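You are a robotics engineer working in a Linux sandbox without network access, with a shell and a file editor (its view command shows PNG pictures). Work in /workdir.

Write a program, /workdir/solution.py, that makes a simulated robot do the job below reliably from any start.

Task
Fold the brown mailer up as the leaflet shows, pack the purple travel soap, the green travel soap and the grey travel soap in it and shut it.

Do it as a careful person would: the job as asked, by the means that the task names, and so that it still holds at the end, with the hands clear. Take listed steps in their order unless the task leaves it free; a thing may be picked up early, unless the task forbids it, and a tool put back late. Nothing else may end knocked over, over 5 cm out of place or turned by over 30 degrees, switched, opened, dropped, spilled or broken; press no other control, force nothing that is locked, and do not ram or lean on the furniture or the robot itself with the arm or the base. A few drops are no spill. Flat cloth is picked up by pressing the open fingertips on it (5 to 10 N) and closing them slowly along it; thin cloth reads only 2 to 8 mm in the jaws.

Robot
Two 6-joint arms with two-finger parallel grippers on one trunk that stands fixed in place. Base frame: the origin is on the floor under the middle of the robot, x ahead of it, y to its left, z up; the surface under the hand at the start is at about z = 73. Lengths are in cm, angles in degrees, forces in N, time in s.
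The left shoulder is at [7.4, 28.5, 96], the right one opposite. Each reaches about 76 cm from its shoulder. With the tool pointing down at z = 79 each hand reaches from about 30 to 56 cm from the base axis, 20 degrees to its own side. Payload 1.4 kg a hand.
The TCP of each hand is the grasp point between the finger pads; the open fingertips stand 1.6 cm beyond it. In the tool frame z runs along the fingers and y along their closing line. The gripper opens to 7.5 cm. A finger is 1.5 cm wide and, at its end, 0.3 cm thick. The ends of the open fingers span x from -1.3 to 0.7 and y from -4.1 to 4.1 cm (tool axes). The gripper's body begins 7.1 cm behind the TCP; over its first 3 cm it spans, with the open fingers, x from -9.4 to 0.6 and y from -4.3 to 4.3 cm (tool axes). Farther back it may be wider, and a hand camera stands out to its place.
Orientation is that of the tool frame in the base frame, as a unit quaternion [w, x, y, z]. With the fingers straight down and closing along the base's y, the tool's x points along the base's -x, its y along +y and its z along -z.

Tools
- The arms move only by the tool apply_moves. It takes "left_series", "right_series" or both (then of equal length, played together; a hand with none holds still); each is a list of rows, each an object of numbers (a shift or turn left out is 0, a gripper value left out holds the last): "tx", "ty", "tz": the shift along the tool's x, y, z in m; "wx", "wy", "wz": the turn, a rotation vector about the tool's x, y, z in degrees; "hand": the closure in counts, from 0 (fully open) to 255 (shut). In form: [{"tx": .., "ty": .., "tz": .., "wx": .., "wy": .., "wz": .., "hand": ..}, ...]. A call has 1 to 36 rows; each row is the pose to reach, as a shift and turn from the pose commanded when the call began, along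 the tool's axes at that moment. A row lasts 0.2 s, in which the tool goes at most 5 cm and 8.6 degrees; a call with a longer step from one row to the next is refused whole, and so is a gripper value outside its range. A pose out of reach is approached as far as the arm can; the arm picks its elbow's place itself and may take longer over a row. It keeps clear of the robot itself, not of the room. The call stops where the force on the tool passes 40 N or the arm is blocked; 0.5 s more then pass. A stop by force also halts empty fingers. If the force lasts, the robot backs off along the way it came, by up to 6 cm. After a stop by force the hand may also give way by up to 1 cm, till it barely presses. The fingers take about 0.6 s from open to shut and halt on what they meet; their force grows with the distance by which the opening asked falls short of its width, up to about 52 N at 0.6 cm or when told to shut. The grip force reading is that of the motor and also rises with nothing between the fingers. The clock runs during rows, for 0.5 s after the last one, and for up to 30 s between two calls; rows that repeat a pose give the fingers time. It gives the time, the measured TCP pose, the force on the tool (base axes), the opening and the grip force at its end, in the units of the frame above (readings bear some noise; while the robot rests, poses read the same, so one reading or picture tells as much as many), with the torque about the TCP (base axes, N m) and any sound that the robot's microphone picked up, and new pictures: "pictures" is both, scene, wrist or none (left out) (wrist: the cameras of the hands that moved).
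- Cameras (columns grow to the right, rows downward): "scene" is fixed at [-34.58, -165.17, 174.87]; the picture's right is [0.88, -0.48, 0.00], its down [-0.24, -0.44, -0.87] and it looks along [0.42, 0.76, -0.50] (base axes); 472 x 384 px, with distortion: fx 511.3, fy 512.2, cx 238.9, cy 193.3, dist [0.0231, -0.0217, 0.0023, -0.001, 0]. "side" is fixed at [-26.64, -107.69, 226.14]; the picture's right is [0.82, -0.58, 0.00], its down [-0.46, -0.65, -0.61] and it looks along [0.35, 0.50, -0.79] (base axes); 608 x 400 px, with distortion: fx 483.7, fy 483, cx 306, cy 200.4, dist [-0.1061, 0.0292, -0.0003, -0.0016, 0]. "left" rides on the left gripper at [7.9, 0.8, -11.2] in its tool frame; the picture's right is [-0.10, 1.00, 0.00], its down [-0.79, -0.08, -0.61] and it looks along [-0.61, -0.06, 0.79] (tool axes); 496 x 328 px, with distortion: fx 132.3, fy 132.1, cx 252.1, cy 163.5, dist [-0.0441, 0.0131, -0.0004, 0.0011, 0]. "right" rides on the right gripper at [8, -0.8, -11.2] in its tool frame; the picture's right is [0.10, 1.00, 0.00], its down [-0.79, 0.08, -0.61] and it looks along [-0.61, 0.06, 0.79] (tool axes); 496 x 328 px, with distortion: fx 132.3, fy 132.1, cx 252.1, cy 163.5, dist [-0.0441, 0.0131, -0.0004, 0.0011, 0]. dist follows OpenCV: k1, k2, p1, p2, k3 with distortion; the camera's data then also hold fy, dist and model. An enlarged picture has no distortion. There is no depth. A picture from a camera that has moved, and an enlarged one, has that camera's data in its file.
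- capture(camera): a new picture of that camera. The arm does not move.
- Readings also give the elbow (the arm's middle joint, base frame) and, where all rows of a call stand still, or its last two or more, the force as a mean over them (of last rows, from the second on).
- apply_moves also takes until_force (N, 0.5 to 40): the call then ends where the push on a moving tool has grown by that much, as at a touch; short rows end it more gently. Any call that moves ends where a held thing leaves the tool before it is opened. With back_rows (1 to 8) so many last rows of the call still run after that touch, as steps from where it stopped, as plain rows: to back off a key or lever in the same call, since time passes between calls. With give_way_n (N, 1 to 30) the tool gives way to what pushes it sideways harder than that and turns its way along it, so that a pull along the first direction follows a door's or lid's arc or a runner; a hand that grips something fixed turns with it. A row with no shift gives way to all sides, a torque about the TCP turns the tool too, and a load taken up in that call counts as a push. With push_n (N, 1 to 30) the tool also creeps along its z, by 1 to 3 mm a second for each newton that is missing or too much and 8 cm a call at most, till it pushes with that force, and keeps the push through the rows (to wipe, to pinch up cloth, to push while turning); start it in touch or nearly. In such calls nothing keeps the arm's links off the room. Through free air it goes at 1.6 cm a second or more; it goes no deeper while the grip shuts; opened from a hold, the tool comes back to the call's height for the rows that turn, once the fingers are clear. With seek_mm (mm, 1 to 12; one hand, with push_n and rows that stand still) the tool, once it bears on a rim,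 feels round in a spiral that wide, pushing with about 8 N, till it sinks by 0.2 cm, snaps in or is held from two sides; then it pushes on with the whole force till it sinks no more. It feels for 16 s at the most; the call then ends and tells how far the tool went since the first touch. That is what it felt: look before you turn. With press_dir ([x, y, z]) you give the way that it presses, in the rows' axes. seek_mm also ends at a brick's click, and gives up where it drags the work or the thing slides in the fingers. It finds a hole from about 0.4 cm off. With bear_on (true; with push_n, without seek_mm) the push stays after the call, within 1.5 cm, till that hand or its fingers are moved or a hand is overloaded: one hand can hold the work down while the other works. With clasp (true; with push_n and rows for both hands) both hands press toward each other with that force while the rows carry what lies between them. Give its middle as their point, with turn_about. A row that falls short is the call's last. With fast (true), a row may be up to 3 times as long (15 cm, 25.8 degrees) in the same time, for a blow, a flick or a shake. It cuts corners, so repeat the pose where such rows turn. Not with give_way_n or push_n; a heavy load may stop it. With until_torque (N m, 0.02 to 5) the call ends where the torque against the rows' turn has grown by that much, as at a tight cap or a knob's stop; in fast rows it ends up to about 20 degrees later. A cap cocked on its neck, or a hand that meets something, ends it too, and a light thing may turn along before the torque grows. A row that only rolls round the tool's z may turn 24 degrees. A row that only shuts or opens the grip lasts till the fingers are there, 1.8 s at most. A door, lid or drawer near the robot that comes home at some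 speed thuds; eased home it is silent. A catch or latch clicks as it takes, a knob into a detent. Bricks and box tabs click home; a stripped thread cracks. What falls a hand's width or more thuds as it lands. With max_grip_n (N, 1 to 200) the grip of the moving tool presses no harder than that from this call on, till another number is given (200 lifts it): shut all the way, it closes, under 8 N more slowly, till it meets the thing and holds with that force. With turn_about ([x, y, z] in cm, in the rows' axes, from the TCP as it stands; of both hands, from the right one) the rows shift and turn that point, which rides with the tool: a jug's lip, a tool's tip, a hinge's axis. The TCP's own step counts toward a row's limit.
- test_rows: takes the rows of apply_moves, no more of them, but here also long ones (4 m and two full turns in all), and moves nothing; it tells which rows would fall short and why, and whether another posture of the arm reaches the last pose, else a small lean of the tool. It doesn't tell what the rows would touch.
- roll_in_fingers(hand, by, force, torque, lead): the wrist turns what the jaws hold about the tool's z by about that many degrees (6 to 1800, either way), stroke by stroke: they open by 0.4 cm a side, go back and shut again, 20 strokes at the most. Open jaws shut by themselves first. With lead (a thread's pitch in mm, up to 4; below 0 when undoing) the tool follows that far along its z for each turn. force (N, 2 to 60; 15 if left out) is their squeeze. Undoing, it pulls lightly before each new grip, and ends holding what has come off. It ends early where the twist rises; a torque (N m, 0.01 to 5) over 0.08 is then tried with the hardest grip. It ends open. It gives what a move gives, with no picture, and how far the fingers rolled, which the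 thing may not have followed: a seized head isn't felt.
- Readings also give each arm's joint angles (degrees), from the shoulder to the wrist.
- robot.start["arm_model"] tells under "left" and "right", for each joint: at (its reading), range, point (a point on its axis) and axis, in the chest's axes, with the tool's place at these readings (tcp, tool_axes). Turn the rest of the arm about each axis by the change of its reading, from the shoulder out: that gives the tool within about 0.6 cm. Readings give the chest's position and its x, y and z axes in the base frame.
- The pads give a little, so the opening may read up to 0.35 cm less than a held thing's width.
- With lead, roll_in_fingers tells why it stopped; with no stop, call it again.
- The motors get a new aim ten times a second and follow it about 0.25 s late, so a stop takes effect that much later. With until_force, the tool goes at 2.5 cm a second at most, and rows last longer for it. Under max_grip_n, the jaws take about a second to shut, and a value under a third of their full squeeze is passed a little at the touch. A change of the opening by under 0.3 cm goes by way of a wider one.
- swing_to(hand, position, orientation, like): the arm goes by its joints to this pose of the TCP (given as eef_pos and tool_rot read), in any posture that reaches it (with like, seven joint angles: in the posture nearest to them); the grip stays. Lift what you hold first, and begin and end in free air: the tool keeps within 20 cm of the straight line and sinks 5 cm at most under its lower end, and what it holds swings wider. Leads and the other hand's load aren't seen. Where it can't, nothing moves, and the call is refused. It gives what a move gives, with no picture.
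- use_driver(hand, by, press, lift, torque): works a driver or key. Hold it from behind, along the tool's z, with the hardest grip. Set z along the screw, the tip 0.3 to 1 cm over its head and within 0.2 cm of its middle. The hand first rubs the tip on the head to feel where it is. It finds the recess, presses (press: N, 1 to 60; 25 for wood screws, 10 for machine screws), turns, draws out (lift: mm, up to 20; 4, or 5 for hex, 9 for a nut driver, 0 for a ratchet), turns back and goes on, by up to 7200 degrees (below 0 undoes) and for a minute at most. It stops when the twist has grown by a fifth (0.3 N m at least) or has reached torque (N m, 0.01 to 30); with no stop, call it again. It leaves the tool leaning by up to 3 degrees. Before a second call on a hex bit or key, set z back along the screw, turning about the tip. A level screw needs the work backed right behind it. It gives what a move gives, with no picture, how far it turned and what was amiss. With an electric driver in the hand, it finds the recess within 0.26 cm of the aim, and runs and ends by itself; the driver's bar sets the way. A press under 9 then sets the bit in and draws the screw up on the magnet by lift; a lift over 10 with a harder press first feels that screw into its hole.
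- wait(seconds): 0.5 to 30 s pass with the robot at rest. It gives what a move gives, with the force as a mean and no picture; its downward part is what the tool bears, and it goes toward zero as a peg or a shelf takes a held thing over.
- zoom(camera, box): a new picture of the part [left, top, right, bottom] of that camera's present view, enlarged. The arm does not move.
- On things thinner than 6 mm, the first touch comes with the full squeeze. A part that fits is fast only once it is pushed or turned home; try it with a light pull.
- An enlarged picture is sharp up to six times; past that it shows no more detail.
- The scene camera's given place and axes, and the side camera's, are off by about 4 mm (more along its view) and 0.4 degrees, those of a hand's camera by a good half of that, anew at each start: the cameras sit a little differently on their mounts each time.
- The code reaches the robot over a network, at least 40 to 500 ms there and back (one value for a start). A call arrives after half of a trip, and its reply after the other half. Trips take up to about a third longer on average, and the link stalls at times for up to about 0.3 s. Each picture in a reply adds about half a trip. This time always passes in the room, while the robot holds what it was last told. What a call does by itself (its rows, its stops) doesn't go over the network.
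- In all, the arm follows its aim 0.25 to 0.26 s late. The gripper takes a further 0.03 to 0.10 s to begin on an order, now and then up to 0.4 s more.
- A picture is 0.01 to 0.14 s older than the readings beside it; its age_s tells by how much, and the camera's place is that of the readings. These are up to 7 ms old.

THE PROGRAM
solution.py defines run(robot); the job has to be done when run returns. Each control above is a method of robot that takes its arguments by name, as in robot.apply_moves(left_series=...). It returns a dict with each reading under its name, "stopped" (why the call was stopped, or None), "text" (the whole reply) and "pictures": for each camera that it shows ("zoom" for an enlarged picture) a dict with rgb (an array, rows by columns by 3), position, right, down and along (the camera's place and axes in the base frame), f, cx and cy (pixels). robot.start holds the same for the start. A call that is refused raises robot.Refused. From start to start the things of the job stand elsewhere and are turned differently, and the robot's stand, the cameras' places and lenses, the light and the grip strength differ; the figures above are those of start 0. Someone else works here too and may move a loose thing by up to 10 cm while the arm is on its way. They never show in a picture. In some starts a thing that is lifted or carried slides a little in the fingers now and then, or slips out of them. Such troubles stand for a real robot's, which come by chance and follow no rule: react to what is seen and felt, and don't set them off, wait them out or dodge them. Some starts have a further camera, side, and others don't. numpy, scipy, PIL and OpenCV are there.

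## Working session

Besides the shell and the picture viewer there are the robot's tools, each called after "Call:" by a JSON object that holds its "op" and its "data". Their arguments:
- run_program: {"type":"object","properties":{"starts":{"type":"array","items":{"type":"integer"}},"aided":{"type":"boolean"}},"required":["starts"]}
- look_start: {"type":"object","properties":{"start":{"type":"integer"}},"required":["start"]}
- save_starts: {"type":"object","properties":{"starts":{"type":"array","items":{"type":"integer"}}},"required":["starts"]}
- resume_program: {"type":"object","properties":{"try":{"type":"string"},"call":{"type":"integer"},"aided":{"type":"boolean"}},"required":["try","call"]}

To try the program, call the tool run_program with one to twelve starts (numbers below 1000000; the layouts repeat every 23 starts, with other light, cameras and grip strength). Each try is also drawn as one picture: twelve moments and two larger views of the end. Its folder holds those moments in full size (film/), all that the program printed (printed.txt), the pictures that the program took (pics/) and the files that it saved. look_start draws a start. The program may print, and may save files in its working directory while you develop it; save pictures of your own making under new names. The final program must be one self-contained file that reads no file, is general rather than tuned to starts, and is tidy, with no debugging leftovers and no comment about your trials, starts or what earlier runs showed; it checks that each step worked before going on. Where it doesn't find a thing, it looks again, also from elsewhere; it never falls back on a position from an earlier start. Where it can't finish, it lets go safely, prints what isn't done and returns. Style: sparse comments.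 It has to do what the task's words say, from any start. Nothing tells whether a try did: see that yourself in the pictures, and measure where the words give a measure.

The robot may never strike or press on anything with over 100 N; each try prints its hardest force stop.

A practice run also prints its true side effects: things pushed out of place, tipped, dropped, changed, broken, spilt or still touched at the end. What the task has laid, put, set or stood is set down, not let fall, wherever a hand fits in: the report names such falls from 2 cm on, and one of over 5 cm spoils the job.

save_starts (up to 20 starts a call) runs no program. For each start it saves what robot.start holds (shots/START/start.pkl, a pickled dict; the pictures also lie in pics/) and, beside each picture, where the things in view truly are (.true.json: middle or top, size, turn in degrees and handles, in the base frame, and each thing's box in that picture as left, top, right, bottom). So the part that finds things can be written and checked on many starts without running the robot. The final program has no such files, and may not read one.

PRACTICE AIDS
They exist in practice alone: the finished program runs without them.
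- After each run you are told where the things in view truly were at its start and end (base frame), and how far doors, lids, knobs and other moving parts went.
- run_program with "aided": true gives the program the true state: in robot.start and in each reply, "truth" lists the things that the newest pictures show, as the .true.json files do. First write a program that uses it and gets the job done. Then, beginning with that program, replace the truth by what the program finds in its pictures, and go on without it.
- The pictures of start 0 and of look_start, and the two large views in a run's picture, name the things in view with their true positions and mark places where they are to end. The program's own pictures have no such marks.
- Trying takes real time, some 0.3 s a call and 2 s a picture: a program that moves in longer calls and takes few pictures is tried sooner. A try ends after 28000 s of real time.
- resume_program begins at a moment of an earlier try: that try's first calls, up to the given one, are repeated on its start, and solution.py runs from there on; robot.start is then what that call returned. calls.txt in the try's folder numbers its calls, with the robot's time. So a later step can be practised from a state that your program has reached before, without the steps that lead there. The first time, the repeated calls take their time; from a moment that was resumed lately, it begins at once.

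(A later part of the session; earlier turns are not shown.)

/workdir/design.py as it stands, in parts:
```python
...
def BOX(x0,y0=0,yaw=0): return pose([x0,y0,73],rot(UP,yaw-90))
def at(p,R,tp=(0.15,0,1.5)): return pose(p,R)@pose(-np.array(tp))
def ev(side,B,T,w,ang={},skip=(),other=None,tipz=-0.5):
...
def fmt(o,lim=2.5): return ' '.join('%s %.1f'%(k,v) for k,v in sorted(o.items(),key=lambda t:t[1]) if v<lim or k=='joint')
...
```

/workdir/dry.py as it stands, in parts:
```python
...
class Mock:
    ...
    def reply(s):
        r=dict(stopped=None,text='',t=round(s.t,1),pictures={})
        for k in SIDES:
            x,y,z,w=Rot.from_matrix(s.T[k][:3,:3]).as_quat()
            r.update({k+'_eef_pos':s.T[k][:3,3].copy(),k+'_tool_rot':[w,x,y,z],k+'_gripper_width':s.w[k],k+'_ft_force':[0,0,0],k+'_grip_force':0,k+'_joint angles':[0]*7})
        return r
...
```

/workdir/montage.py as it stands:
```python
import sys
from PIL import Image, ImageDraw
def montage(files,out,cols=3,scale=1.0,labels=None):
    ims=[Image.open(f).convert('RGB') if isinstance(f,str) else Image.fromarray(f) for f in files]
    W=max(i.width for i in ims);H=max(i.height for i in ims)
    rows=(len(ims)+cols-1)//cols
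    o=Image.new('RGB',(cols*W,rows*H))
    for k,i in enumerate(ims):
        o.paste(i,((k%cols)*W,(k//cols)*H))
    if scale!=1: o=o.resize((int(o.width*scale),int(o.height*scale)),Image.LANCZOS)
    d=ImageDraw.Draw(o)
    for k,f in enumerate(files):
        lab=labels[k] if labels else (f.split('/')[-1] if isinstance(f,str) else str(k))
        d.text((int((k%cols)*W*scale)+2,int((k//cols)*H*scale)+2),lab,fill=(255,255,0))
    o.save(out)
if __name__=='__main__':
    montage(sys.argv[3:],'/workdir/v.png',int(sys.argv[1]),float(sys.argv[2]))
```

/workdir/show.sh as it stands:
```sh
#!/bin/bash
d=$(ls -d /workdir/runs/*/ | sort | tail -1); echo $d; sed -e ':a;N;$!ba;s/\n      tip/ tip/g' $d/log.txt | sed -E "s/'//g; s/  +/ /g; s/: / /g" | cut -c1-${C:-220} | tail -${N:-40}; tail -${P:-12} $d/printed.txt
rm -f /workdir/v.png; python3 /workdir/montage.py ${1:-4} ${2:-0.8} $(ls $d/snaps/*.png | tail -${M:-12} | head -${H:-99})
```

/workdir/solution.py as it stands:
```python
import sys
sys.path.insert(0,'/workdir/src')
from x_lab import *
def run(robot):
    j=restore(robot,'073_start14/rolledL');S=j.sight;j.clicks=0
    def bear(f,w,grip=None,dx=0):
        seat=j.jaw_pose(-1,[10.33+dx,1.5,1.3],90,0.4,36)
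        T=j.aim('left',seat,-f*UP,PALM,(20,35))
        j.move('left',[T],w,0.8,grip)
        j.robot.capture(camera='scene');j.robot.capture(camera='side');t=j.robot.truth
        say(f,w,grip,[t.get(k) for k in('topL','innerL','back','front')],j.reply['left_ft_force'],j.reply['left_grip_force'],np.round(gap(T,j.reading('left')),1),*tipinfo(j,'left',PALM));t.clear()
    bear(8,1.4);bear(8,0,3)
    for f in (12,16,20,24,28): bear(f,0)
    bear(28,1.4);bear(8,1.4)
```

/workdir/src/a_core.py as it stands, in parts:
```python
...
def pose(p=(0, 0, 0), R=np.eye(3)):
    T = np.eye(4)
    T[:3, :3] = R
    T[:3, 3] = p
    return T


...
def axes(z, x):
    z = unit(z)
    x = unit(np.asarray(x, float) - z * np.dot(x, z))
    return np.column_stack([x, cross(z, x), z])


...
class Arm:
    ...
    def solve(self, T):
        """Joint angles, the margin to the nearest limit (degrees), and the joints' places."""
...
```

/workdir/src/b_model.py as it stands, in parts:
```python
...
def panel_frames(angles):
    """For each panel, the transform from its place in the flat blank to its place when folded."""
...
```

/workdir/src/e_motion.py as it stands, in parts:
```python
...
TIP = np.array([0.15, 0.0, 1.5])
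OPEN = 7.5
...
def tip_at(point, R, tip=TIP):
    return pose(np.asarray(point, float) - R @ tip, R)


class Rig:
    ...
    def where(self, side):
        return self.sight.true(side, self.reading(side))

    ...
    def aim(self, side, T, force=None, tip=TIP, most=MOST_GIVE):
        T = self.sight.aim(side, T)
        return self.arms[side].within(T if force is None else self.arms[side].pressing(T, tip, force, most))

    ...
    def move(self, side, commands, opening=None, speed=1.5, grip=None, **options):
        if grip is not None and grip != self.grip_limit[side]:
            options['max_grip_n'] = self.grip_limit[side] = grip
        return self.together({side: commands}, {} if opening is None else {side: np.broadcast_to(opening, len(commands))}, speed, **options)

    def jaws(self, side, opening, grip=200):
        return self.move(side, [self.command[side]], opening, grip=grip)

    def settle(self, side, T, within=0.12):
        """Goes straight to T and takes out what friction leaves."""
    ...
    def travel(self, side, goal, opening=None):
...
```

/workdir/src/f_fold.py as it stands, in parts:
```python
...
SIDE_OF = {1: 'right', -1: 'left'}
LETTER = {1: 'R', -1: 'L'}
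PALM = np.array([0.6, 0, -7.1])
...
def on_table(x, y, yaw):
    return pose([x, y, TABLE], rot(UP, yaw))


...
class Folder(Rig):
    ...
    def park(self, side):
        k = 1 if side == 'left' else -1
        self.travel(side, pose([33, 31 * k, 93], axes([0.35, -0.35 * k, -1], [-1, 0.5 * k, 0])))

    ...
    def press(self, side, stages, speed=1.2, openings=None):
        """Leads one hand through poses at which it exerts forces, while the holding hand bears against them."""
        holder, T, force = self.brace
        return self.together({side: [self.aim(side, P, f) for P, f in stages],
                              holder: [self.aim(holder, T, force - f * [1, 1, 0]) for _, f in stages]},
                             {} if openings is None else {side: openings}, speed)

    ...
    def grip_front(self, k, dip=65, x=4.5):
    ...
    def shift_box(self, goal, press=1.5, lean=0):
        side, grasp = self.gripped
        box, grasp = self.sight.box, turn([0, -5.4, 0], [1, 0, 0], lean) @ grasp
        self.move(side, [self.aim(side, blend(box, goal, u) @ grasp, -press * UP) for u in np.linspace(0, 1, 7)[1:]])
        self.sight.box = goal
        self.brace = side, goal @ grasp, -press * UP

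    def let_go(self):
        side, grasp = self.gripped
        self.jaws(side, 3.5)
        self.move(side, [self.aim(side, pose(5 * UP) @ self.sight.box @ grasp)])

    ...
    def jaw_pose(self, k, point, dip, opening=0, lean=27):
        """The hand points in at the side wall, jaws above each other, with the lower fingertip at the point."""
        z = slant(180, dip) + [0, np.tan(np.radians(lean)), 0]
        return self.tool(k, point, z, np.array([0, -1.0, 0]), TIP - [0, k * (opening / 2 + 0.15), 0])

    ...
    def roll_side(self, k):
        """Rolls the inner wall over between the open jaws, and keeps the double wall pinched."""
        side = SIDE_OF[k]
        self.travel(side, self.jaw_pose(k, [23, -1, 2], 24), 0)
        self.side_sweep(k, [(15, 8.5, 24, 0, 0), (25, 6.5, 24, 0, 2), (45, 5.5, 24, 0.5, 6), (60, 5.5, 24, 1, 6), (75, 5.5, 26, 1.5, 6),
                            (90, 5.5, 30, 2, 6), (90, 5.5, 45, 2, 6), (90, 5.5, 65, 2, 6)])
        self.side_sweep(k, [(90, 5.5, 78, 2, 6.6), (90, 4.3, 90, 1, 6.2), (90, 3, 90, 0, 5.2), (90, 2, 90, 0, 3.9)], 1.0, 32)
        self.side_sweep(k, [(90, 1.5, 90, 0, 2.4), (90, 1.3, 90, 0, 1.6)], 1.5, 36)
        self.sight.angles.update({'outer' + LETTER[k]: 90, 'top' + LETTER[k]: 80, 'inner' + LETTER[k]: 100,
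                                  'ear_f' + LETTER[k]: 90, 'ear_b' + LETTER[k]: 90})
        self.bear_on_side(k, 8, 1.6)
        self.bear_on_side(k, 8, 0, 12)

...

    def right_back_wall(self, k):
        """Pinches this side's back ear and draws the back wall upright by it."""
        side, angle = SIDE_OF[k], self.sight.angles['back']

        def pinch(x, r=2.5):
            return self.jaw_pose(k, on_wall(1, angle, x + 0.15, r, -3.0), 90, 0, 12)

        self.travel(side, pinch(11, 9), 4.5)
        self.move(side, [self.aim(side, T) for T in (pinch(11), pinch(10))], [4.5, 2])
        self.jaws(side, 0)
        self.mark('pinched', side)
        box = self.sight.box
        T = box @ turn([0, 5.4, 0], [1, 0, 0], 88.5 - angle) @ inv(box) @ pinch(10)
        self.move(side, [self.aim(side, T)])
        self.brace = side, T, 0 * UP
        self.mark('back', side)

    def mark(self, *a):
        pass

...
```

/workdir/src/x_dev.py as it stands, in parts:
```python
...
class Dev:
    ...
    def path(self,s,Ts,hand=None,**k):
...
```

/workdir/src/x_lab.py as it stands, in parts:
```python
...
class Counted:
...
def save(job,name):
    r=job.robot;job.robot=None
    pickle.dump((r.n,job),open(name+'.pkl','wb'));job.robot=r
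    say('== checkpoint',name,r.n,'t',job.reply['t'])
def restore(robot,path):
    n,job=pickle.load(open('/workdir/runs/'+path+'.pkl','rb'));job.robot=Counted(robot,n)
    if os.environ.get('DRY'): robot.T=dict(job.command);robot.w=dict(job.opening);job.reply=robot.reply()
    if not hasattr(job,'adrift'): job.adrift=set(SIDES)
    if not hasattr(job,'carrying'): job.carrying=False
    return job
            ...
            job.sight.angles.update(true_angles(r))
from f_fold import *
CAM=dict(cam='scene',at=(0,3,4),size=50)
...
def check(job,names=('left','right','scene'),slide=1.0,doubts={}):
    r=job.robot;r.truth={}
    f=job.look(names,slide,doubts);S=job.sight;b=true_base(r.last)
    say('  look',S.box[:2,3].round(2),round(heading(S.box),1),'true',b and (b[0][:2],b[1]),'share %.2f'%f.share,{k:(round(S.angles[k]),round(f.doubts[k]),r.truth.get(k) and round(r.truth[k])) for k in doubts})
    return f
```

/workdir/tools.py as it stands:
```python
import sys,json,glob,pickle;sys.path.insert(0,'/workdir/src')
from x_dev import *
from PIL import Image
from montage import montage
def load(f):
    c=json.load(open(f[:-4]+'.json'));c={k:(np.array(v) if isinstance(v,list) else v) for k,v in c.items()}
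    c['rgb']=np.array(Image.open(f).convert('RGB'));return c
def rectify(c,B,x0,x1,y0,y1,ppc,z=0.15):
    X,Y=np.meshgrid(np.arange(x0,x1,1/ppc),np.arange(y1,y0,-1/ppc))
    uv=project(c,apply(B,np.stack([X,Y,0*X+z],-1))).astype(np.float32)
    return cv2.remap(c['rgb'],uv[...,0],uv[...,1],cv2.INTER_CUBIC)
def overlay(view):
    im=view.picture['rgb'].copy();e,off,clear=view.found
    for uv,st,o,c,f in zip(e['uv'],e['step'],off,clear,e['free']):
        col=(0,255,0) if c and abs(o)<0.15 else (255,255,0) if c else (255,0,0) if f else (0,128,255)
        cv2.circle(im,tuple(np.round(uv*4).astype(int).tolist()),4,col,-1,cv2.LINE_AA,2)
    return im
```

Call:
{"op": "resume_program", "data": {"try": "073_start14", "call": 370, "aided": true}}

```text
start 14: the program ran to its end; ended at 634 s after 27 calls; force stops 0; side effects: parcel front is still touched; parcel left inner is still touched; parcel left roll is still touched; picture: runs/074_start14/film.png
truly, at the start (base frame, cm): brown mailer middle [46.9, -2.9, 73.1], turned -85.0 degrees; travel soap middle [42.4, 25.9, 73.9], turned 11.0 degrees; brown mailer inside top [47.3, -2.8, 73.3], turned -85.0 degrees; travel soap middle [54.5, 37.3, 73.9], turned 102.0 degrees; travel soap middle [49.8, -45.8, 73.9], turned -98.0 degrees; brown mailer left front ear middle [36.9, 8.7, 73.1], turned to -0.0 degrees (shut 90.0, open 0.0); brown mailer left wall top middle [45.2, 15.0, 73.1], turned to 0.0 degrees (shut 90.0, open 0.0); brown mailer left inner wall middle [44.9, 19.0, 73.1], turned to 0.0 degrees (shut 90.0, open 0.0); brown mailer left outer wall middle [45.6, 11.1, 73.1], turned to -0.0 degrees (shut 90.0, open 0.0); brown mailer front wall middle [37.9, -3.7, 73.1], turned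 to -0.0 degrees (shut 90.0, open 0.0); brown mailer right front ear middle [39.1, -16.0, 73.1], turned to -0.0 degrees (shut 90.0, open 0.0); brown mailer left back ear middle [54.6, 10.3, 73.1], turned to 0.0 degrees (shut 90.0, open 0.0); brown mailer right outer wall middle [48.1, -16.8, 73.1], turned to -0.0 degrees (shut 90.0, open 0.0); brown mailer right wall top middle [48.5, -20.8, 73.1], turned to 0.0 degrees (shut 90.0, open 0.0); brown mailer right inner wall middle [48.8, -24.7, 73.1], turned to 0.0 degrees (shut 90.0, open 0.0); brown mailer back wall middle [55.9, -2.0, 73.1], turned to -0.0 degrees (shut 90.0, open 0.0)
truly, at the end (base frame, cm): brown mailer middle [41.8, -1.1, 73.1], turned -89.0 degrees; travel soap middle [42.0, 46.9, 73.9], turned 11.0 degrees; brown mailer inside top [42.2, -1.1, 73.3], turned -89.0 degrees; travel soap middle [54.5, 37.3, 73.9], turned 102.0 degrees; travel soap middle [49.8, -45.8, 73.9], turned -98.0 degrees; brown mailer left back ear middle [44.9, 9.0, 76.8], turned to 90.0 degrees (shut 90.0, open 0.0); brown mailer left outer wall middle [41.6, 9.2, 76.8], turned to 90.3 degrees (shut 90.0, open 0.0); brown mailer left inner wall middle [41.6, 8.4, 77.1], turned to 106.8 degrees (shut 90.0, open 0.0); brown mailer left wall top middle [41.6, 8.9, 80.6], turned to 69.0 degrees (shut 90.0, open 0.0); brown mailer left front ear middle [38.6, 8.9, 76.7], turned to 90.0 degrees (shut 90.0, open 0.0); brown mailer right front ear middle [39.0, -11.3, 76.7], turned to 86.1 degrees (shut 90.0, open 0.0); brown mailer front wall middle [36.4, -1.2, 76.8], turned to 89.3 degrees (shut 90.0, open 0.0); brown mailer right outer wall middle [42.1, -14.3, 75.3], turned to 36.3 degrees (shut 90.0, open 0.0); brown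 mailer right back ear middle [45.4, -11.5, 76.8], turned to 78.4 degrees (shut 90.0, open 0.0); brown mailer back wall middle [47.5, -0.9, 76.8], turned to 85.2 degrees (shut 90.0, open 0.0); brown mailer left lid wing middle [49.1, 11.0, 85.4], turned to -0.9 degrees (shut 90.0, open 0.0)
truly, parts that move: brown mailer left front ear turns from 90 (shut) to 0 (open) degrees: -0 at the start, -0 to 94.1 on the way, 90 at the end; brown mailer left wall top turns from 90 (shut) to 0 (open) degrees: 0 at the start, 0 to 72.2 on the way, 69 at the end; brown mailer left inner wall turns from 90 (shut) to 0 (open) degrees: 0 at the start, 0 to 113.4 on the way, 106.8 at the end; brown mailer left outer wall turns from 90 (shut) to 0 (open) degrees: -0 at the start, -0 to 90.3 on the way, 90.3 at the end; brown mailer front wall turns from 90 (shut) to 0 (open) degrees: -0 at the start, -0 to 89.3 on the way, 89.3 at the end; brown mailer right front ear turns from 90 (shut) to 0 (open) degrees: -0 at the start, -0 to 86.3 on the way, 86.1 at the end; brown mailer left back ear turns from 90 (shut) to 0 (open) degrees: 0 at the start, 0 to 90 on the way, 90 at the end; brown mailer right outer wall turns from 90 (shut) to 0 (open) degrees: -0 at the start, -0 to 37.8 on the way, 36.3 at the end
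```

```bash
cd /workdir; cat runs/074_start14/log.txt | cut -c1-200
```

```text
8 1.4 None [69.2, 106.3, 85.4, 88.9] [1.6, 1.0, 8.4] 2.7 [4.4 7.6] tip [-9.89 -3.13  8.37] F [-0.2 -1.6 -7.8] w 1.49
8 0 3 [69.2, 106.4, 85.4, 89.1] [1.5, 2.0, 8.7] 2.6 [4.4 7.6] tip [-9.9  -3.14  8.37] F [-0.1 -1.6 -7.9] w 1.49
12 0 None [69.2, 106.4, 85.3, 89.1] [2.4, 1.1, 10.7] 3.6 [ 6.  10.1] tip [-9.86 -3.2   8.31] F [  0.   -1.4 -11.7] w 1.49
16 0 None [69.2, 106.5, 85.3, 89.1] [2.4, 1.1, 14.0] 3.3 [ 7.6 12.9] tip [-9.91 -3.27  8.24] F [ -0.1  -1.6 -15.3] w 1.49
20 0 None [69.2, 106.5, 85.3, 89.1] [1.3, 1.3, 18.5] 3.3 [ 9.1 15.5] tip [-9.95 -3.35  8.2 ] F [  0.   -1.4 -19.3] w 1.49
24 0 None [69.3, 106.5, 85.3, 89.1] [1.8, 1.2, 21.2] 2.8 [10.4 17.8] tip [-10.07  -3.55   8.01] F [ -0.1  -1.5 -22.6] w 1.49
28 0 None [69.3, 106.5, 85.3, 89.1] [-0.7, 2.2, 26.0] 2.9 [11.8 20.1] tip [-10.11  -3.61   7.88] F [ -0.   -1.5 -26.1] w 1.49
28 1.4 None [69.3, 106.5, 85.3, 89.2] [1.2, 1.2, 26.3] 2.8 [11.8 20.1] tip [-10.12  -3.62   7.87] F [ -0.1  -1.5 -26.1] w 1.49
8 1.4 None [69.0, 106.8, 85.2, 89.3] [0.5, 1.0, 7.1] 2.0 [4.4 7.7] tip [-9.88 -3.2   8.36] F [-0.  -1.8 -7.9] w 1.46
```

```bash
cd /workdir; sed -i 's/bear(8,1.4);bear(8,0,3)/bear(4,1.4);bear(4,0,6)/' solution.py
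```

```text
(no output)
```

Call:
{"op": "resume_program", "data": {"try": "073_start14", "call": 370, "aided": true}}

```text
start 14: the program ran to its end; ended at 630 s after 27 calls; force stops 0; side effects: parcel front is still touched; parcel left roll is still touched; picture: runs/075_start14/film.png
truly, at the start (base frame, cm): brown mailer middle [46.9, -2.9, 73.1], turned -85.0 degrees; travel soap middle [42.4, 25.9, 73.9], turned 11.0 degrees; brown mailer inside top [47.3, -2.8, 73.3], turned -85.0 degrees; travel soap middle [54.5, 37.3, 73.9], turned 102.0 degrees; travel soap middle [49.8, -45.8, 73.9], turned -98.0 degrees; brown mailer left front ear middle [36.9, 8.7, 73.1], turned to -0.0 degrees (shut 90.0, open 0.0); brown mailer left wall top middle [45.2, 15.0, 73.1], turned to 0.0 degrees (shut 90.0, open 0.0); brown mailer left inner wall middle [44.9, 19.0, 73.1], turned to 0.0 degrees (shut 90.0, open 0.0); brown mailer left outer wall middle [45.6, 11.1, 73.1], turned to -0.0 degrees (shut 90.0, open 0.0); brown mailer front wall middle [37.9, -3.7, 73.1], turned to -0.0 degrees (shut 90.0, open 0.0); brown mailer right front ear middle [39.1, -16.0, 73.1], turned to -0.0 degrees (shut 90.0, open 0.0); brown mailer left back ear middle [54.6, 10.3, 73.1], turned to 0.0 degrees (shut 90.0, open 0.0); brown mailer right outer wall middle [48.1, -16.8, 73.1], turned to -0.0 degrees (shut 90.0, open 0.0); brown mailer right wall top middle [48.5, -20.8, 73.1], turned to 0.0 degrees (shut 90.0, open 0.0); brown mailer right inner wall middle [48.8, -24.7, 73.1], turned to 0.0 degrees (shut 90.0, open 0.0); brown mailer back wall middle [55.9, -2.0, 73.1], turned to -0.0 degrees (shut 90.0, open 0.0)
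truly, at the end (base frame, cm): brown mailer middle [41.8, -1.1, 73.1], turned -89.0 degrees; travel soap middle [42.0, 46.9, 73.9], turned 11.0 degrees; brown mailer inside top [42.2, -1.1, 73.3], turned -89.0 degrees; travel soap middle [54.5, 37.3, 73.9], turned 102.0 degrees; travel soap middle [49.8, -45.8, 73.9], turned -98.0 degrees; brown mailer left back ear middle [45.0, 9.0, 76.9], turned to 89.5 degrees (shut 90.0, open 0.0); brown mailer left inner wall middle [41.6, 8.6, 76.9], turned to 93.4 degrees (shut 90.0, open 0.0); brown mailer left outer wall middle [41.6, 9.3, 76.8], turned to 89.6 degrees (shut 90.0, open 0.0); brown mailer left wall top middle [41.6, 9.0, 80.5], turned to 86.7 degrees (shut 90.0, open 0.0); brown mailer left front ear middle [38.6, 8.9, 76.7], turned to 89.5 degrees (shut 90.0, open 0.0); brown mailer right front ear middle [38.9, -11.3, 76.7], turned to 86.1 degrees (shut 90.0, open 0.0); brown mailer front wall middle [36.4, -1.2, 76.8], turned to 89.2 degrees (shut 90.0, open 0.0); brown mailer right outer wall middle [42.1, -14.4, 75.3], turned to 35.7 degrees (shut 90.0, open 0.0); brown mailer right back ear middle [45.5, -11.6, 76.9], turned to 75.5 degrees (shut 90.0, open 0.0); brown mailer back wall middle [47.6, -1.0, 76.8], turned to 83.2 degrees (shut 90.0, open 0.0); brown mailer left lid wing middle [49.5, 11.0, 85.3], turned to -0.9 degrees (shut 90.0, open 0.0)
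truly, parts that move: brown mailer left front ear turns from 90 (shut) to 0 (open) degrees: -0 at the start, -0 to 90 on the way, 89.5 at the end; brown mailer left wall top turns from 90 (shut) to 0 (open) degrees: 0 at the start, 0 to 86.8 on the way, 86.7 at the end; brown mailer left inner wall turns from 90 (shut) to 0 (open) degrees: 0 at the start, 0 to 111.7 on the way, 93.4 at the end; brown mailer left outer wall turns from 90 (shut) to 0 (open) degrees: -0 at the start, -0 to 90.3 on the way, 89.6 at the end; brown mailer front wall turns from 90 (shut) to 0 (open) degrees: -0 at the start, -0 to 89.2 on the way, 89.2 at the end; brown mailer right front ear turns from 90 (shut) to 0 (open) degrees: -0 at the start, -0 to 86.1 on the way, 86.1 at the end; brown mailer left back ear turns from 90 (shut) to 0 (open) degrees: 0 at the start, 0 to 90 on the way, 89.5 at the end; brown mailer right outer wall turns from 90 (shut) to 0 (open) degrees: -0 at the start, -0 to 36.4 on the way, 35.7 at the end
```

```bash
cd /workdir; cat runs/075_start14/log.txt | cut -c1-200
```

```text
4 1.4 None [68.7, 107.9, 83.3, 88.9] [1.4, 0.7, 6.1] 1.8 [2.9 5. ] tip [-9.87 -3.09  8.43] F [-0.  -1.9 -4.2] w 1.39
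4 0 6 [69.6, 110.4, 83.1, 89.0] [1.1, 0.5, 4.2] 18.1 [2.8 4.8] tip [-9.88 -3.11  8.44] F [ 0.5 -1.6 -4.7] w 0.89
12 0 None [69.7, 110.3, 83.1, 89.1] [1.9, 0.1, 9.7] 18.3 [ 6.  10.2] tip [-9.91 -3.21  8.3 ] F [  0.3  -1.7 -11.9] w 0.89
16 0 None [69.9, 110.2, 83.1, 89.1] [0.9, 0.3, 14.3] 18.6 [ 7.5 12.7] tip [-9.99 -3.27  8.24] F [  0.5  -1.5 -15.7] w 0.89
20 0 None [70.0, 110.0, 83.1, 89.1] [1.6, 0.6, 17.5] 18.7 [ 9.  15.3] tip [-9.99 -3.4   8.18] F [  0.4  -1.4 -19.7] w 0.89
24 0 None [70.5, 109.6, 83.1, 89.1] [0.2, 0.4, 21.0] 18.3 [10.5 17.9] tip [-10.1   -3.38   8.09] F [  0.4  -1.6 -23.1] w 0.89
28 0 None [71.8, 108.3, 83.1, 89.1] [0.4, -0.8, 24.4] 18.6 [11.8 20.1] tip [-10.14  -3.64   7.87] F [  0.2  -1.7 -26.4] w 0.89
   ! 392 apply_moves heard: click, click
28 1.4 None [86.8, 93.5, 83.1, 89.1] [1.7, -0.5, 23.3] 0.1 [11.9 20.3] tip [-10.02  -3.56   7.81] F [ -0.1  -1.9 -25.4] w 1.39
8 1.4 None [86.7, 93.4, 83.2, 89.2] [2.0, -0.4, 5.4] 0.1 [4.4 7.7] tip [-9.75 -3.2   8.2 ] F [-0.2 -2.3 -6.7] w 1.39
```

```bash
cd /workdir; python3 - <<'E'
p='src/f_fold.py';s=open(p).read()
a=s.index("        self.bear_on_side(k, 8, 1.6)");b=s.index("    def right_back_wall")
s=s[:a]+'''        self.clamp_side(k)

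    def bear_on_side(self, k, force, opening, grip=None):
        side, seat = SIDE_OF[k], self.jaw_pose(k, [10.33, 1.5, 1.3], 90, 0.4, 36)
        self.move(side, [self.aim(side, seat, -force * UP, PALM, (13, 22))], opening, 0.8, grip)
        self.brace = side, seat, -force * UP
        self.clicks += self.reply['text'].count('click')
        self.mark('f%d %s' % (force, opening), side)

    def clamp_side(self, k):
        self.bear_on_side(k, 0, 0, 200)
        self.bear_on_side(k, 0, 1.4)
        self.bear_on_side(k, 8, 1.4)
        self.bear_on_side(k, 8, 0, 8)

    def seat_side(self, k):
        """Presses the top down with the palm; the tabs click as the jaws let the inner wall slide."""
        self.clicks = 0
        for attempt in range(3):
            if attempt:
                self.clamp_side(k)
            self.bear_on_side(k, 29, 0)
            self.bear_on_side(k, 29, 1.4)
            self.bear_on_side(k, 8, 1.4)
            if self.clicks >= 2:
                self.bear_on_side(k, 8, 0, 30)
                return True

'''+s[b:]
open(p,'w').write(s)
E
cat > g9.py <<'E'
from design import *
SH=dict(front=89,back=84,lid=-12,outerR=90,outerL=90,topR=87,topL=87,innerR=93,innerL=93,ear_fR=90,ear_fL=90,ear_bR=90,ear_bL=90)
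def wing_pose(ang,dp,sp,g,cam):
    F=panel_frames({**FLAT,**ang})['wingR'];g=np.radians(g)
    z=-np.array([np.cos(g),np.sin(g),0]);x=cam*np.array([-np.sin(g),np.cos(g),0])
    return F@at([9.22+dp,12.68+sp,.15],axes(z,x))
res=[]
for yaw,y0,g,cam,dp,lid1 in itertools.product((-20,0,20),(-3,5),(15,30,45,60),(1,-1),(3.5,),(-25,-12,5)):
    B=BOX(42,y0,yaw);ok=[]
    for th in range(0,171,10):
        ang={**SH,'wingR':th,'lid':np.interp(th,[0,30,120],[-12,-12,lid1])}
        o=ev('right',B,wing_pose(ang,dp,5.0 if g>40 else 5.6,g,cam),0.3,ang,skip=('wingR!',))
        if min(o.values())>0.3: ok.append(th)
        elif ok: break
    if ok and ok[0]<=40: res.append((ok[-1],ok[0],yaw,y0,g,cam,dp,lid1,fmt(o,0.5)))
for r in sorted(res,key=lambda r:(-r[0],r[1]))[:30]: print(r)
E
python3 g9.py
```

```text
(150, 20, 20, -3, 15, -1, 3.5, -12, 'joint -4.6 tuck -0.5 lid 0.0')
(140, 0, 0, -3, 30, -1, 3.5, -12, 'joint -5.0 tuck -0.1')
(140, 0, 0, -3, 30, -1, 3.5, 5, 'joint -0.7 tuck 0.1')
(140, 10, 0, -3, 15, -1, 3.5, -12, 'joint -6.6')
(140, 20, 20, -3, 15, -1, 3.5, -25, 'joint -1.5')
(140, 20, 20, 5, 15, -1, 3.5, -12, 'joint -3.6')
(140, 30, 20, -3, 30, -1, 3.5, -12, 'tuck 0.1 joint 0.6')
(140, 30, 20, -3, 30, -1, 3.5, 5, 'tuck 0.1 joint 5.8')
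(140, 30, 20, 5, 30, -1, 3.5, 5, 'tuck -0.1 joint 0.6')
(130, 0, 0, -3, 30, -1, 3.5, -25, 'joint -3.7')
(130, 0, 0, 5, 15, -1, 3.5, -12, 'joint -5.1')
(130, 0, 0, 5, 15, -1, 3.5, 5, 'joint -7.0 front -1.0')
(130, 0, 0, 5, 30, -1, 3.5, 5, 'joint -2.3')
(130, 10, 0, -3, 15, -1, 3.5, -25, 'joint -3.6')
(130, 10, 0, -3, 15, -1, 3.5, 5, 'front -1.0 joint 0.1')
(130, 20, 20, -3, 15, -1, 3.5, 5, 'front -1.0 joint 3.6')
(130, 20, 20, 5, 15, -1, 3.5, -25, 'joint -2.7')
(130, 20, 20, 5, 15, -1, 3.5, 5, 'front -1.0 joint 2.9')
(130, 30, 20, -3, 30, -1, 3.5, -25, 'joint -0.7')
(130, 30, 20, 5, 30, -1, 3.5, -12, 'joint -1.1')
(120, 0, -20, -3, 15, -1, 3.5, -25, 'joint -2.8')
(120, 0, -20, -3, 15, -1, 3.5, -12, 'joint -2.0')
(120, 0, -20, -3, 30, -1, 3.5, -25, 'joint -3.3')
(120, 0, -20, -3, 30, -1, 3.5, -12, 'joint -0.2')
(120, 0, -20, -3, 30, -1, 3.5, 5, 'joint 0.0')
(120, 0, 0, 5, 15, -1, 3.5, -25, 'joint -2.2')
(120, 0, 0, 5, 30, -1, 3.5, -12, 'joint -1.4')
(110, 0, -20, -3, 15, -1, 3.5, 5, 'joint -1.0')
(110, 0, -20, -3, 45, -1, 3.5, -25, 'tuck 0.2 joint 0.5')
(110, 0, -20, -3, 45, -1, 3.5, -12, 'tuck 0.2 joint 3.5')
```

```bash
cd /workdir; cat > src/g_lid.py <<'E'
from f_fold import *

SOAP = np.array([9.1, 5.0, 1.8])


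class Closer(Folder):
    """Packs the mailer and shuts it."""

    def free_side(self, k):
        side = SIDE_OF[k]
        self.bear_on_side(k, 0, 2.4)
        T = self.where(side)
        self.move(side, [self.aim(side, pose(d * UP - d * T[:3, 2] / 2) @ T) for d in (2, 7)], speed=2)

    def soap_grasp(self, soap, flip):
        return soap @ tip_at([0, 0, -0.25], axes(-UP, [flip, 0, 0]), np.array([-1, 0, 1.5]))

    def pack(self, side, soap, level):
        arm = self.arms[side]
        place = self.sight.box @ pose([0, 0.3, CARD + (level + 0.5) * SOAP[2]])
        grasp, goal = (max((self.soap_grasp(T, f) for f in (1, -1)), key=lambda G: arm.solve(G)[1]) for T in (soap, place))
        self.travel(side, pose(6 * UP) @ grasp, OPEN)
        self.move(side, [self.aim(side, grasp)])
        self.jaws(side, 0, grip=15)
        self.carrying = True
        self.move(side, [self.aim(side, pose(10 * UP) @ grasp)], speed=3)
        self.travel(side, pose((10 - level * SOAP[2]) * UP) @ goal)
        self.settle(side, pose((9 - level * SOAP[2]) * UP) @ goal)
        self.move(side, [self.aim(side, pose(-0.2 * UP) @ goal)])
        self.mark('placed', side)
        self.carrying = False
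        self.jaws(side, 5.8)
        self.move(side, [self.aim(side, pose((10 - level * SOAP[2]) * UP) @ goal)], speed=2.5)
        self.mark('out', side)

    def panel(self, name, **angles):
        return self.sight.box @ panel_frames({**self.sight.angles, **angles})[name]

    def fold_wing(self, k, peak=162):
        """One finger leads the wing round; the other stays behind the lid, and the jaws press the fold."""
        side, lid, m = SIDE_OF[k], self.panel('lid'), np.array([k, 1, 1])
        z = rot([0, 1, 0], -15) @ [-np.cos(0.35), -np.sin(0.35), 0]
        R = axes(m * z, m * (rot([0, 1, 0], -15) @ [np.sin(0.35), -np.cos(0.35), 0]))
        front = np.sign(R[2, 1])

        def stage(angle, load, d=4.4, off=0.35, room=0.8):
            c, s = np.cos(np.radians(angle)), np.sin(np.radians(angle))
            point = m * [9.22 + d * c + off * s, 18.6, CARD / 2 + d * s - off * c]
            opening = max(0, (point - m * [9.22, 18.6, 0]) @ R[:, 1] * front - 0.15 + room)
            T = lid @ tip_at(point, R, TIP + [0, front * (opening / 2 + 0.15), 0])
            return T, lid[:3, :3] @ (m * [-s, 0, c]) * load, opening

        def run(stages):
            self.press(side, [s[:2] for s in stages], openings=[s[2] for s in stages])

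        self.travel(side, stage(0, 0, 8.5, 2.2)[0], 0)
        run([stage(0, 0, 4.4, 2.2), stage(0, 0)] + [stage(a, 0.6 + a / 60) for a in range(15, 61, 15)])
        self.mark('60', side)
        run([stage(a, 0.6 + a / 60) for a in range(75, 121, 15)])
        self.mark('120', side)
        run([stage(135, 1.5, room=0.5), stage(150, 0.7, room=0.2), stage(peak, 0, room=0)])
        self.mark('peak', side)
        run([stage(a, 0) for a in (140, 120, 100, 80)] + [stage(50, 0, 7)])
        self.mark('off', side)
        self.sight.angles['wing' + LETTER[k]] = 90

    def crease_tuck(self, k, peak=100):
        """Pinches the tuck and turns it down."""
        side, lid = SIDE_OF[k], self.sight.angles['lid']

        def pinch(angle, d=3.5):
            F = self.panel('tuck', tuck=angle, lid=lid + angle / 25)
            return F @ tip_at([k * 0.5, 23.18 + d, CARD / 2], axes([-0.35 * k, -1, 0], [k, 0, 0]))

        self.travel(side, pinch(35, 10), OPEN)
        self.move(side, [self.aim(side, pinch(35, 4))])
        self.mark('around', side)
        self.move(side, [self.aim(side, pinch(45))], 0, grip=20)
        self.mark('pinched', side)
        self.move(side, [self.aim(side, pinch(a)) for a in np.linspace(45, peak, 7)])
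        self.mark('peak', side)
        rest = 0.62 * (peak - 14)
        self.move(side, [self.aim(side, pinch(a)) for a in np.linspace(peak, rest, 5)])
        self.jaws(side, 4)
        self.move(side, [self.aim(side, pinch(rest, 10))])
        self.sight.angles['tuck'] = rest
        self.mark('off', side)
E
sed -i 's/^from f_fold import \*/from g_lid import */' src/x_lab.py
python3 - <<'E'
p='/workdir/src/x_lab.py';s=open(p).read()
s=s.replace("job.robot=Counted(robot,n)\n","job.robot=Counted(robot,n);job.__class__=Closer\n")
open(p,'w').write(s)
E
cat > solution.py <<'E'
import sys
sys.path.insert(0,'/workdir/src')
from x_lab import *
DRY=os.environ.get('DRY')
CAM.update(cam='scene',at=(0,4,9),size=44,keys=['front','back','lid','tuck','wingL','wingR'])
W={'back':5,'lid':5,'front':3}
def run(robot):
    j=restore(robot,'073_start14/locked');S=j.sight;S.angles['front']=89
    j.free_side(1);j.free_side(-1);j.park('right');check(j,doubts=W)
    j.pack('left',pose([42,46.9,73.9],rot(UP,11)),0)
    j.pack('left',pose([54.5,37.3,73.9],rot(UP,102)),1);j.park('left')
    j.pack('right',pose([49.8,-45.8,73.9],rot(UP,-98)),2);j.park('right');check(j,doubts=W)
    save(j,'packed')
    j.grip_front(-1);j.shift_box(on_table(41,0,-90),5);check(j,doubts=W)
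    j.fold_wing(1);j.park('right');j.let_go();j.park('left');check(j,doubts={**W,'wingR':10})
    j.grip_front(1);j.shift_box(on_table(41,0,-90),5);check(j,doubts=W)
    j.fold_wing(-1);j.park('left');j.let_go();check(j,doubts={**W,'wingR':5,'wingL':10})
    save(j,'wings')
    j.crease_tuck(1);check(j,doubts={**W,'tuck':10})
    save(j,'tuck')
E
python3 dry.py 14
```

```text
== checkpoint packed 490 t 81.0
== checkpoint wings 541 t 135.9
== checkpoint tuck 556 t 149.5
robot time 150 cpu 5
```

Call:
{"op": "resume_program", "data": {"try": "073_start14", "call": 438, "aided": true}}

```text
start 14: the program ran to its end; ended at 886 s after 125 calls; force stops 0; side effects: none; picture: runs/076_start14/film.png
truly, at the start (base frame, cm): brown mailer middle [46.9, -2.9, 73.1], turned -85.0 degrees; travel soap middle [42.4, 25.9, 73.9], turned 11.0 degrees; brown mailer inside top [47.3, -2.8, 73.3], turned -85.0 degrees; travel soap middle [54.5, 37.3, 73.9], turned 102.0 degrees; travel soap middle [49.8, -45.8, 73.9], turned -98.0 degrees; brown mailer left front ear middle [36.9, 8.7, 73.1], turned to -0.0 degrees (shut 90.0, open 0.0); brown mailer left wall top middle [45.2, 15.0, 73.1], turned to 0.0 degrees (shut 90.0, open 0.0); brown mailer left inner wall middle [44.9, 19.0, 73.1], turned to 0.0 degrees (shut 90.0, open 0.0); brown mailer left outer wall middle [45.6, 11.1, 73.1], turned to -0.0 degrees (shut 90.0, open 0.0); brown mailer front wall middle [37.9, -3.7, 73.1], turned to -0.0 degrees (shut 90.0, open 0.0); brown mailer right front ear middle [39.1, -16.0, 73.1], turned to -0.0 degrees (shut 90.0, open 0.0); brown mailer left back ear middle [54.6, 10.3, 73.1], turned to 0.0 degrees (shut 90.0, open 0.0); brown mailer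 right outer wall middle [48.1, -16.8, 73.1], turned to -0.0 degrees (shut 90.0, open 0.0); brown mailer right wall top middle [48.5, -20.8, 73.1], turned to 0.0 degrees (shut 90.0, open 0.0); brown mailer right inner wall middle [48.8, -24.7, 73.1], turned to 0.0 degrees (shut 90.0, open 0.0); brown mailer back wall middle [55.9, -2.0, 73.1], turned to -0.0 degrees (shut 90.0, open 0.0)
truly, at the end (base frame, cm): brown mailer middle [41.7, -0.4, 73.1], turned -92.0 degrees; travel soap middle [42.2, -0.4, 74.2], turned -92.0 degrees; brown mailer inside top [42.1, -0.4, 73.3], turned -92.0 degrees; travel soap middle [42.2, -0.7, 76.0], turned -92.0 degrees; travel soap middle [42.1, -0.5, 77.8], turned 88.0 degrees; brown mailer tuck flap middle [52.1, -0.7, 93.5], turned to -0.9 degrees (shut 90.0, open 0.0); brown mailer lid middle [49.5, -0.6, 85.4], turned to -11.9 degrees (shut 90.0, open 0.0); brown mailer right lid wing middle [46.8, -10.9, 86.1], turned to 64.3 degrees (shut 90.0, open 0.0); brown mailer left lid wing middle [47.3, 9.6, 86.1], turned to 70.5 degrees (shut 90.0, open 0.0); brown mailer right wall top middle [41.4, -10.4, 80.5], turned to 86.6 degrees (shut 90.0, open 0.0); brown mailer left wall top middle [42.0, 9.6, 80.5], turned to 80.2 degrees (shut 90.0, open 0.0); brown mailer back wall middle [47.5, -0.6, 76.8], turned to 84.1 degrees (shut 90.0, open 0.0); brown mailer front wall middle [36.2, -0.2, 76.8], turned to 88.2 degrees (shut 90.0, open 0.0); brown mailer right inner wall middle [41.4, -10.0, 76.9], turned to 92.8 degrees (shut 90.0, open 0.0); brown mailer right back ear middle [44.8, -10.5, 76.9], turned to 89.4 degrees (shut 90.0, open 0.0); brown mailer right outer wall middle [41.4, -10.7, 76.8], turned to 89.6 degrees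 (shut 90.0, open 0.0)
truly, parts that move: brown mailer left front ear turns from 90 (shut) to 0 (open) degrees: -0 at the start, -0 to 90.8 on the way, 89.5 at the end; brown mailer left wall top turns from 90 (shut) to 0 (open) degrees: 0 at the start, 0 to 81.1 on the way, 80.2 at the end; brown mailer left inner wall turns from 90 (shut) to 0 (open) degrees: 0 at the start, 0 to 111.7 on the way, 99.2 at the end; brown mailer left outer wall turns from 90 (shut) to 0 (open) degrees: -0 at the start, -0 to 90.4 on the way, 89.7 at the end; brown mailer front wall turns from 90 (shut) to 0 (open) degrees: -0 at the start, -0 to 89.3 on the way, 88.2 at the end; brown mailer right front ear turns from 90 (shut) to 0 (open) degrees: -0 at the start, -0 to 90.8 on the way, 89.5 at the end; brown mailer left back ear turns from 90 (shut) to 0 (open) degrees: 0 at the start, 0 to 90.3 on the way, 89.5 at the end; brown mailer right outer wall turns from 90 (shut) to 0 (open) degrees: -0 at the start, -0 to 90.4 on the way, 89.6 at the end
```

```bash
cd /workdir; N=70 M=18 C=170 ./show.sh 6 0.5
```

```text
/workdir/runs/076_start14/
# 440 f0 2.4 ([42.0, -0.9], 73.1, -88.0, 0) {back 83} tip [9.86 1.5 1.42] F [ 0. 0.3 -0.9] w 2.4
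# 443 f0 2.4 ([41.5, -0.6], 73.1, -88.0, 0) {wingR 1} tip [-9.66 2.49 1.99] F [ 0.1 -0.8 -0.7] w 2.38
 look [41.6 -0.68] -88.4 true ([41.4, -0.6], -88.0) share 0.90 {back (84, 1, 83), lid (-13, 1, -12), front (86, 0, 86)}
# 458 placed ([41.4, -0.6], 73.1, -88.0, 0) {back 83, front 86} tip [-1.19 0.26 1.16] F [ 0.2 0.4 -1.7] w 4.99
# 461 out ([41.4, -0.6], 73.1, -88.0, 0) {lid -12, back 83, front 86, wingL -1} tip [-1.37 0.14 10.32] F [0.5 0.1 1.6] w 5.78
# 475 placed ([41.4, -0.6], 73.1, -88.0, 0) {back 83, front 86, lid -12} tip [-1.06 0.26 3.1 ] F [ 0.1 0.7 -2.3] w 4.99
# 478 out ([41.4, -0.6], 73.1, -88.0, 0) {lid -12, back 83, front 86, wingL -1, tuck -1} tip [-1.27 0.08 10.35] F [0.4 0.3 1.4] w 5.76
# 490 placed ([41.4, -0.6], 73.1, -88.0, 0) {back 83, front 86, lid -12} tip [1.01 0.14 4.79] F [ 0.3 0.5 -1.4] w 4.94
# 493 out ([41.4, -0.6], 73.1, -88.0, 0) {lid -12, back 83, front 86, wingR 1, tuck -1} tip [ 1.15 0.07 10.45] F [-0. 0.2 1.5] w 5.83
 look [41.61 -0.67] -88.4 true ([41.4, -0.6], -88.0) share 0.95 {back (85, 1, None), lid (-13, 1, None), front (86, 0, None)}
== checkpoint packed 497 t 800.4
 look [41.25 -0.6 ] -90.4 true ([41.2, -0.6], -90.0) share 0.93 {back (84, 1, 83), lid (-13, 1, -12), front (89, 0, 89)}
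# 510 60 ([41.2, -0.5], 73.2, -91.0, 0) {wingR 41, front 89, back 83} tip [12.74 6.54 13.07] F [-3.3 -0. -0.3] w 3.65
# 512 120 ([41.2, -0.4], 73.2, -90.0, 0) {wingR 114, front 89, lid -13, tuck -1} tip [ 8.19 7.1 13.41] F [-2.3 0.6 -0.3] w 5.11
# 514 peak ([41.6, 0.6], 73.1, -88.0, 0) {wingR 122, front 89, lid -14, tuck -1} tip [ 6.69 8.15 13.32] F [-5. 1.1 -2.5] w 2.66
# 516 off ([41.6, 0.6], 73.1, -88.0, 0) {front 89, wingR 64, back 83} tip [14.59 5.12 13.37] F [0.4 0.2 0.6] w 4.56
 look [41.75 0.56] -87.7 true ([41.6, 0.6], -88.0) share 0.94 {back (84, 0, None), lid (-10, 1, None), front (89, 0, None), wingR (76, 5, 64)}
 look [41.59 0.39] -88.5 true ([41.7, 0.4], -89.0) share 0.93 {back (83, 1, 83), lid (-9, 1, -9), front (89, 1, 89)}
# 536 60 ([41.6, 0.2], 73.2, -90.0, 1) {wingL 41, front 89, back 84} tip [-12.71 6.39 13.23] F [ 3.1 -0.1 0.6] w 3.62
# 538 120 ([41.6, 0.1], 73.2, -90.0, 0) {wingL 115, front 89, lid -12} tip [-8.12 6.81 13.56] F [1.9 0.4 0.2] w 5.21
# 540 peak ([41.7, -0.4], 73.1, -92.0, 0) {wingL 138, front 88, lid -14, tuck -1} tip [-6.48 7.82 13.34] F [ 3.8 0.5 -1.5] w 2.74
# 542 off ([41.7, -0.4], 73.1, -92.0, 0) {front 88, wingL 70, back 84} tip [-14.49 4.92 13.52] F [-0.9 0. 1.4] w 4.56
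 look [41.74 -0.44] -91.7 true ([41.7, -0.4], -92.0) share 0.93 {back (83, 1, 84), lid (-10, 1, -11), front (88, 0, 88), wingR (76, 5, 64), wingL (73, 1, None)}
== checkpoint wings 548 t 869.0
# 552 around ([41.7, -0.4], 73.1, -92.0, 0) {tuck -1, lid -12, wingR 64, wingL 70, back 84} tip [ 0.31 7.5 21.68] F [-0.1 0.6 -1.2] w 7.49
# 554 pinched ([41.7, -0.4], 73.1, -92.0, 0) {tuck -1, lid -12, wingR 64, wingL 70, back 84} tip [ 0.41 7.16 20.24] F [ 0.2 -0.2 0.8] w 5.54
# 556 peak ([41.7, -0.4], 73.1, -92.0, 0) {lid -12, tuck -1, wingR 64, wingL 70, back 84, front 88} tip [ 0.42 5.04 17.96] F [ 0.2 -0.2 0.6] w 0.0
# 560 off ([41.7, -0.4], 73.1, -92.0, 0) {tuck -1, lid -12, wingR 64, wingL 70, back 84, front 88} tip [ 0.64 2.45 24.79] F [ 0.7 -1.1 1.7] w 4.01
 look [41.78 -0.45] -92.0 true ([41.7, -0.4], -92.0) share 0.69 {back (84, 1, 84), lid (-17, 2, -12), front (88, 0, 88), tuck (89, 1, -1)}
== checkpoint tuck 563 t 885.3
```

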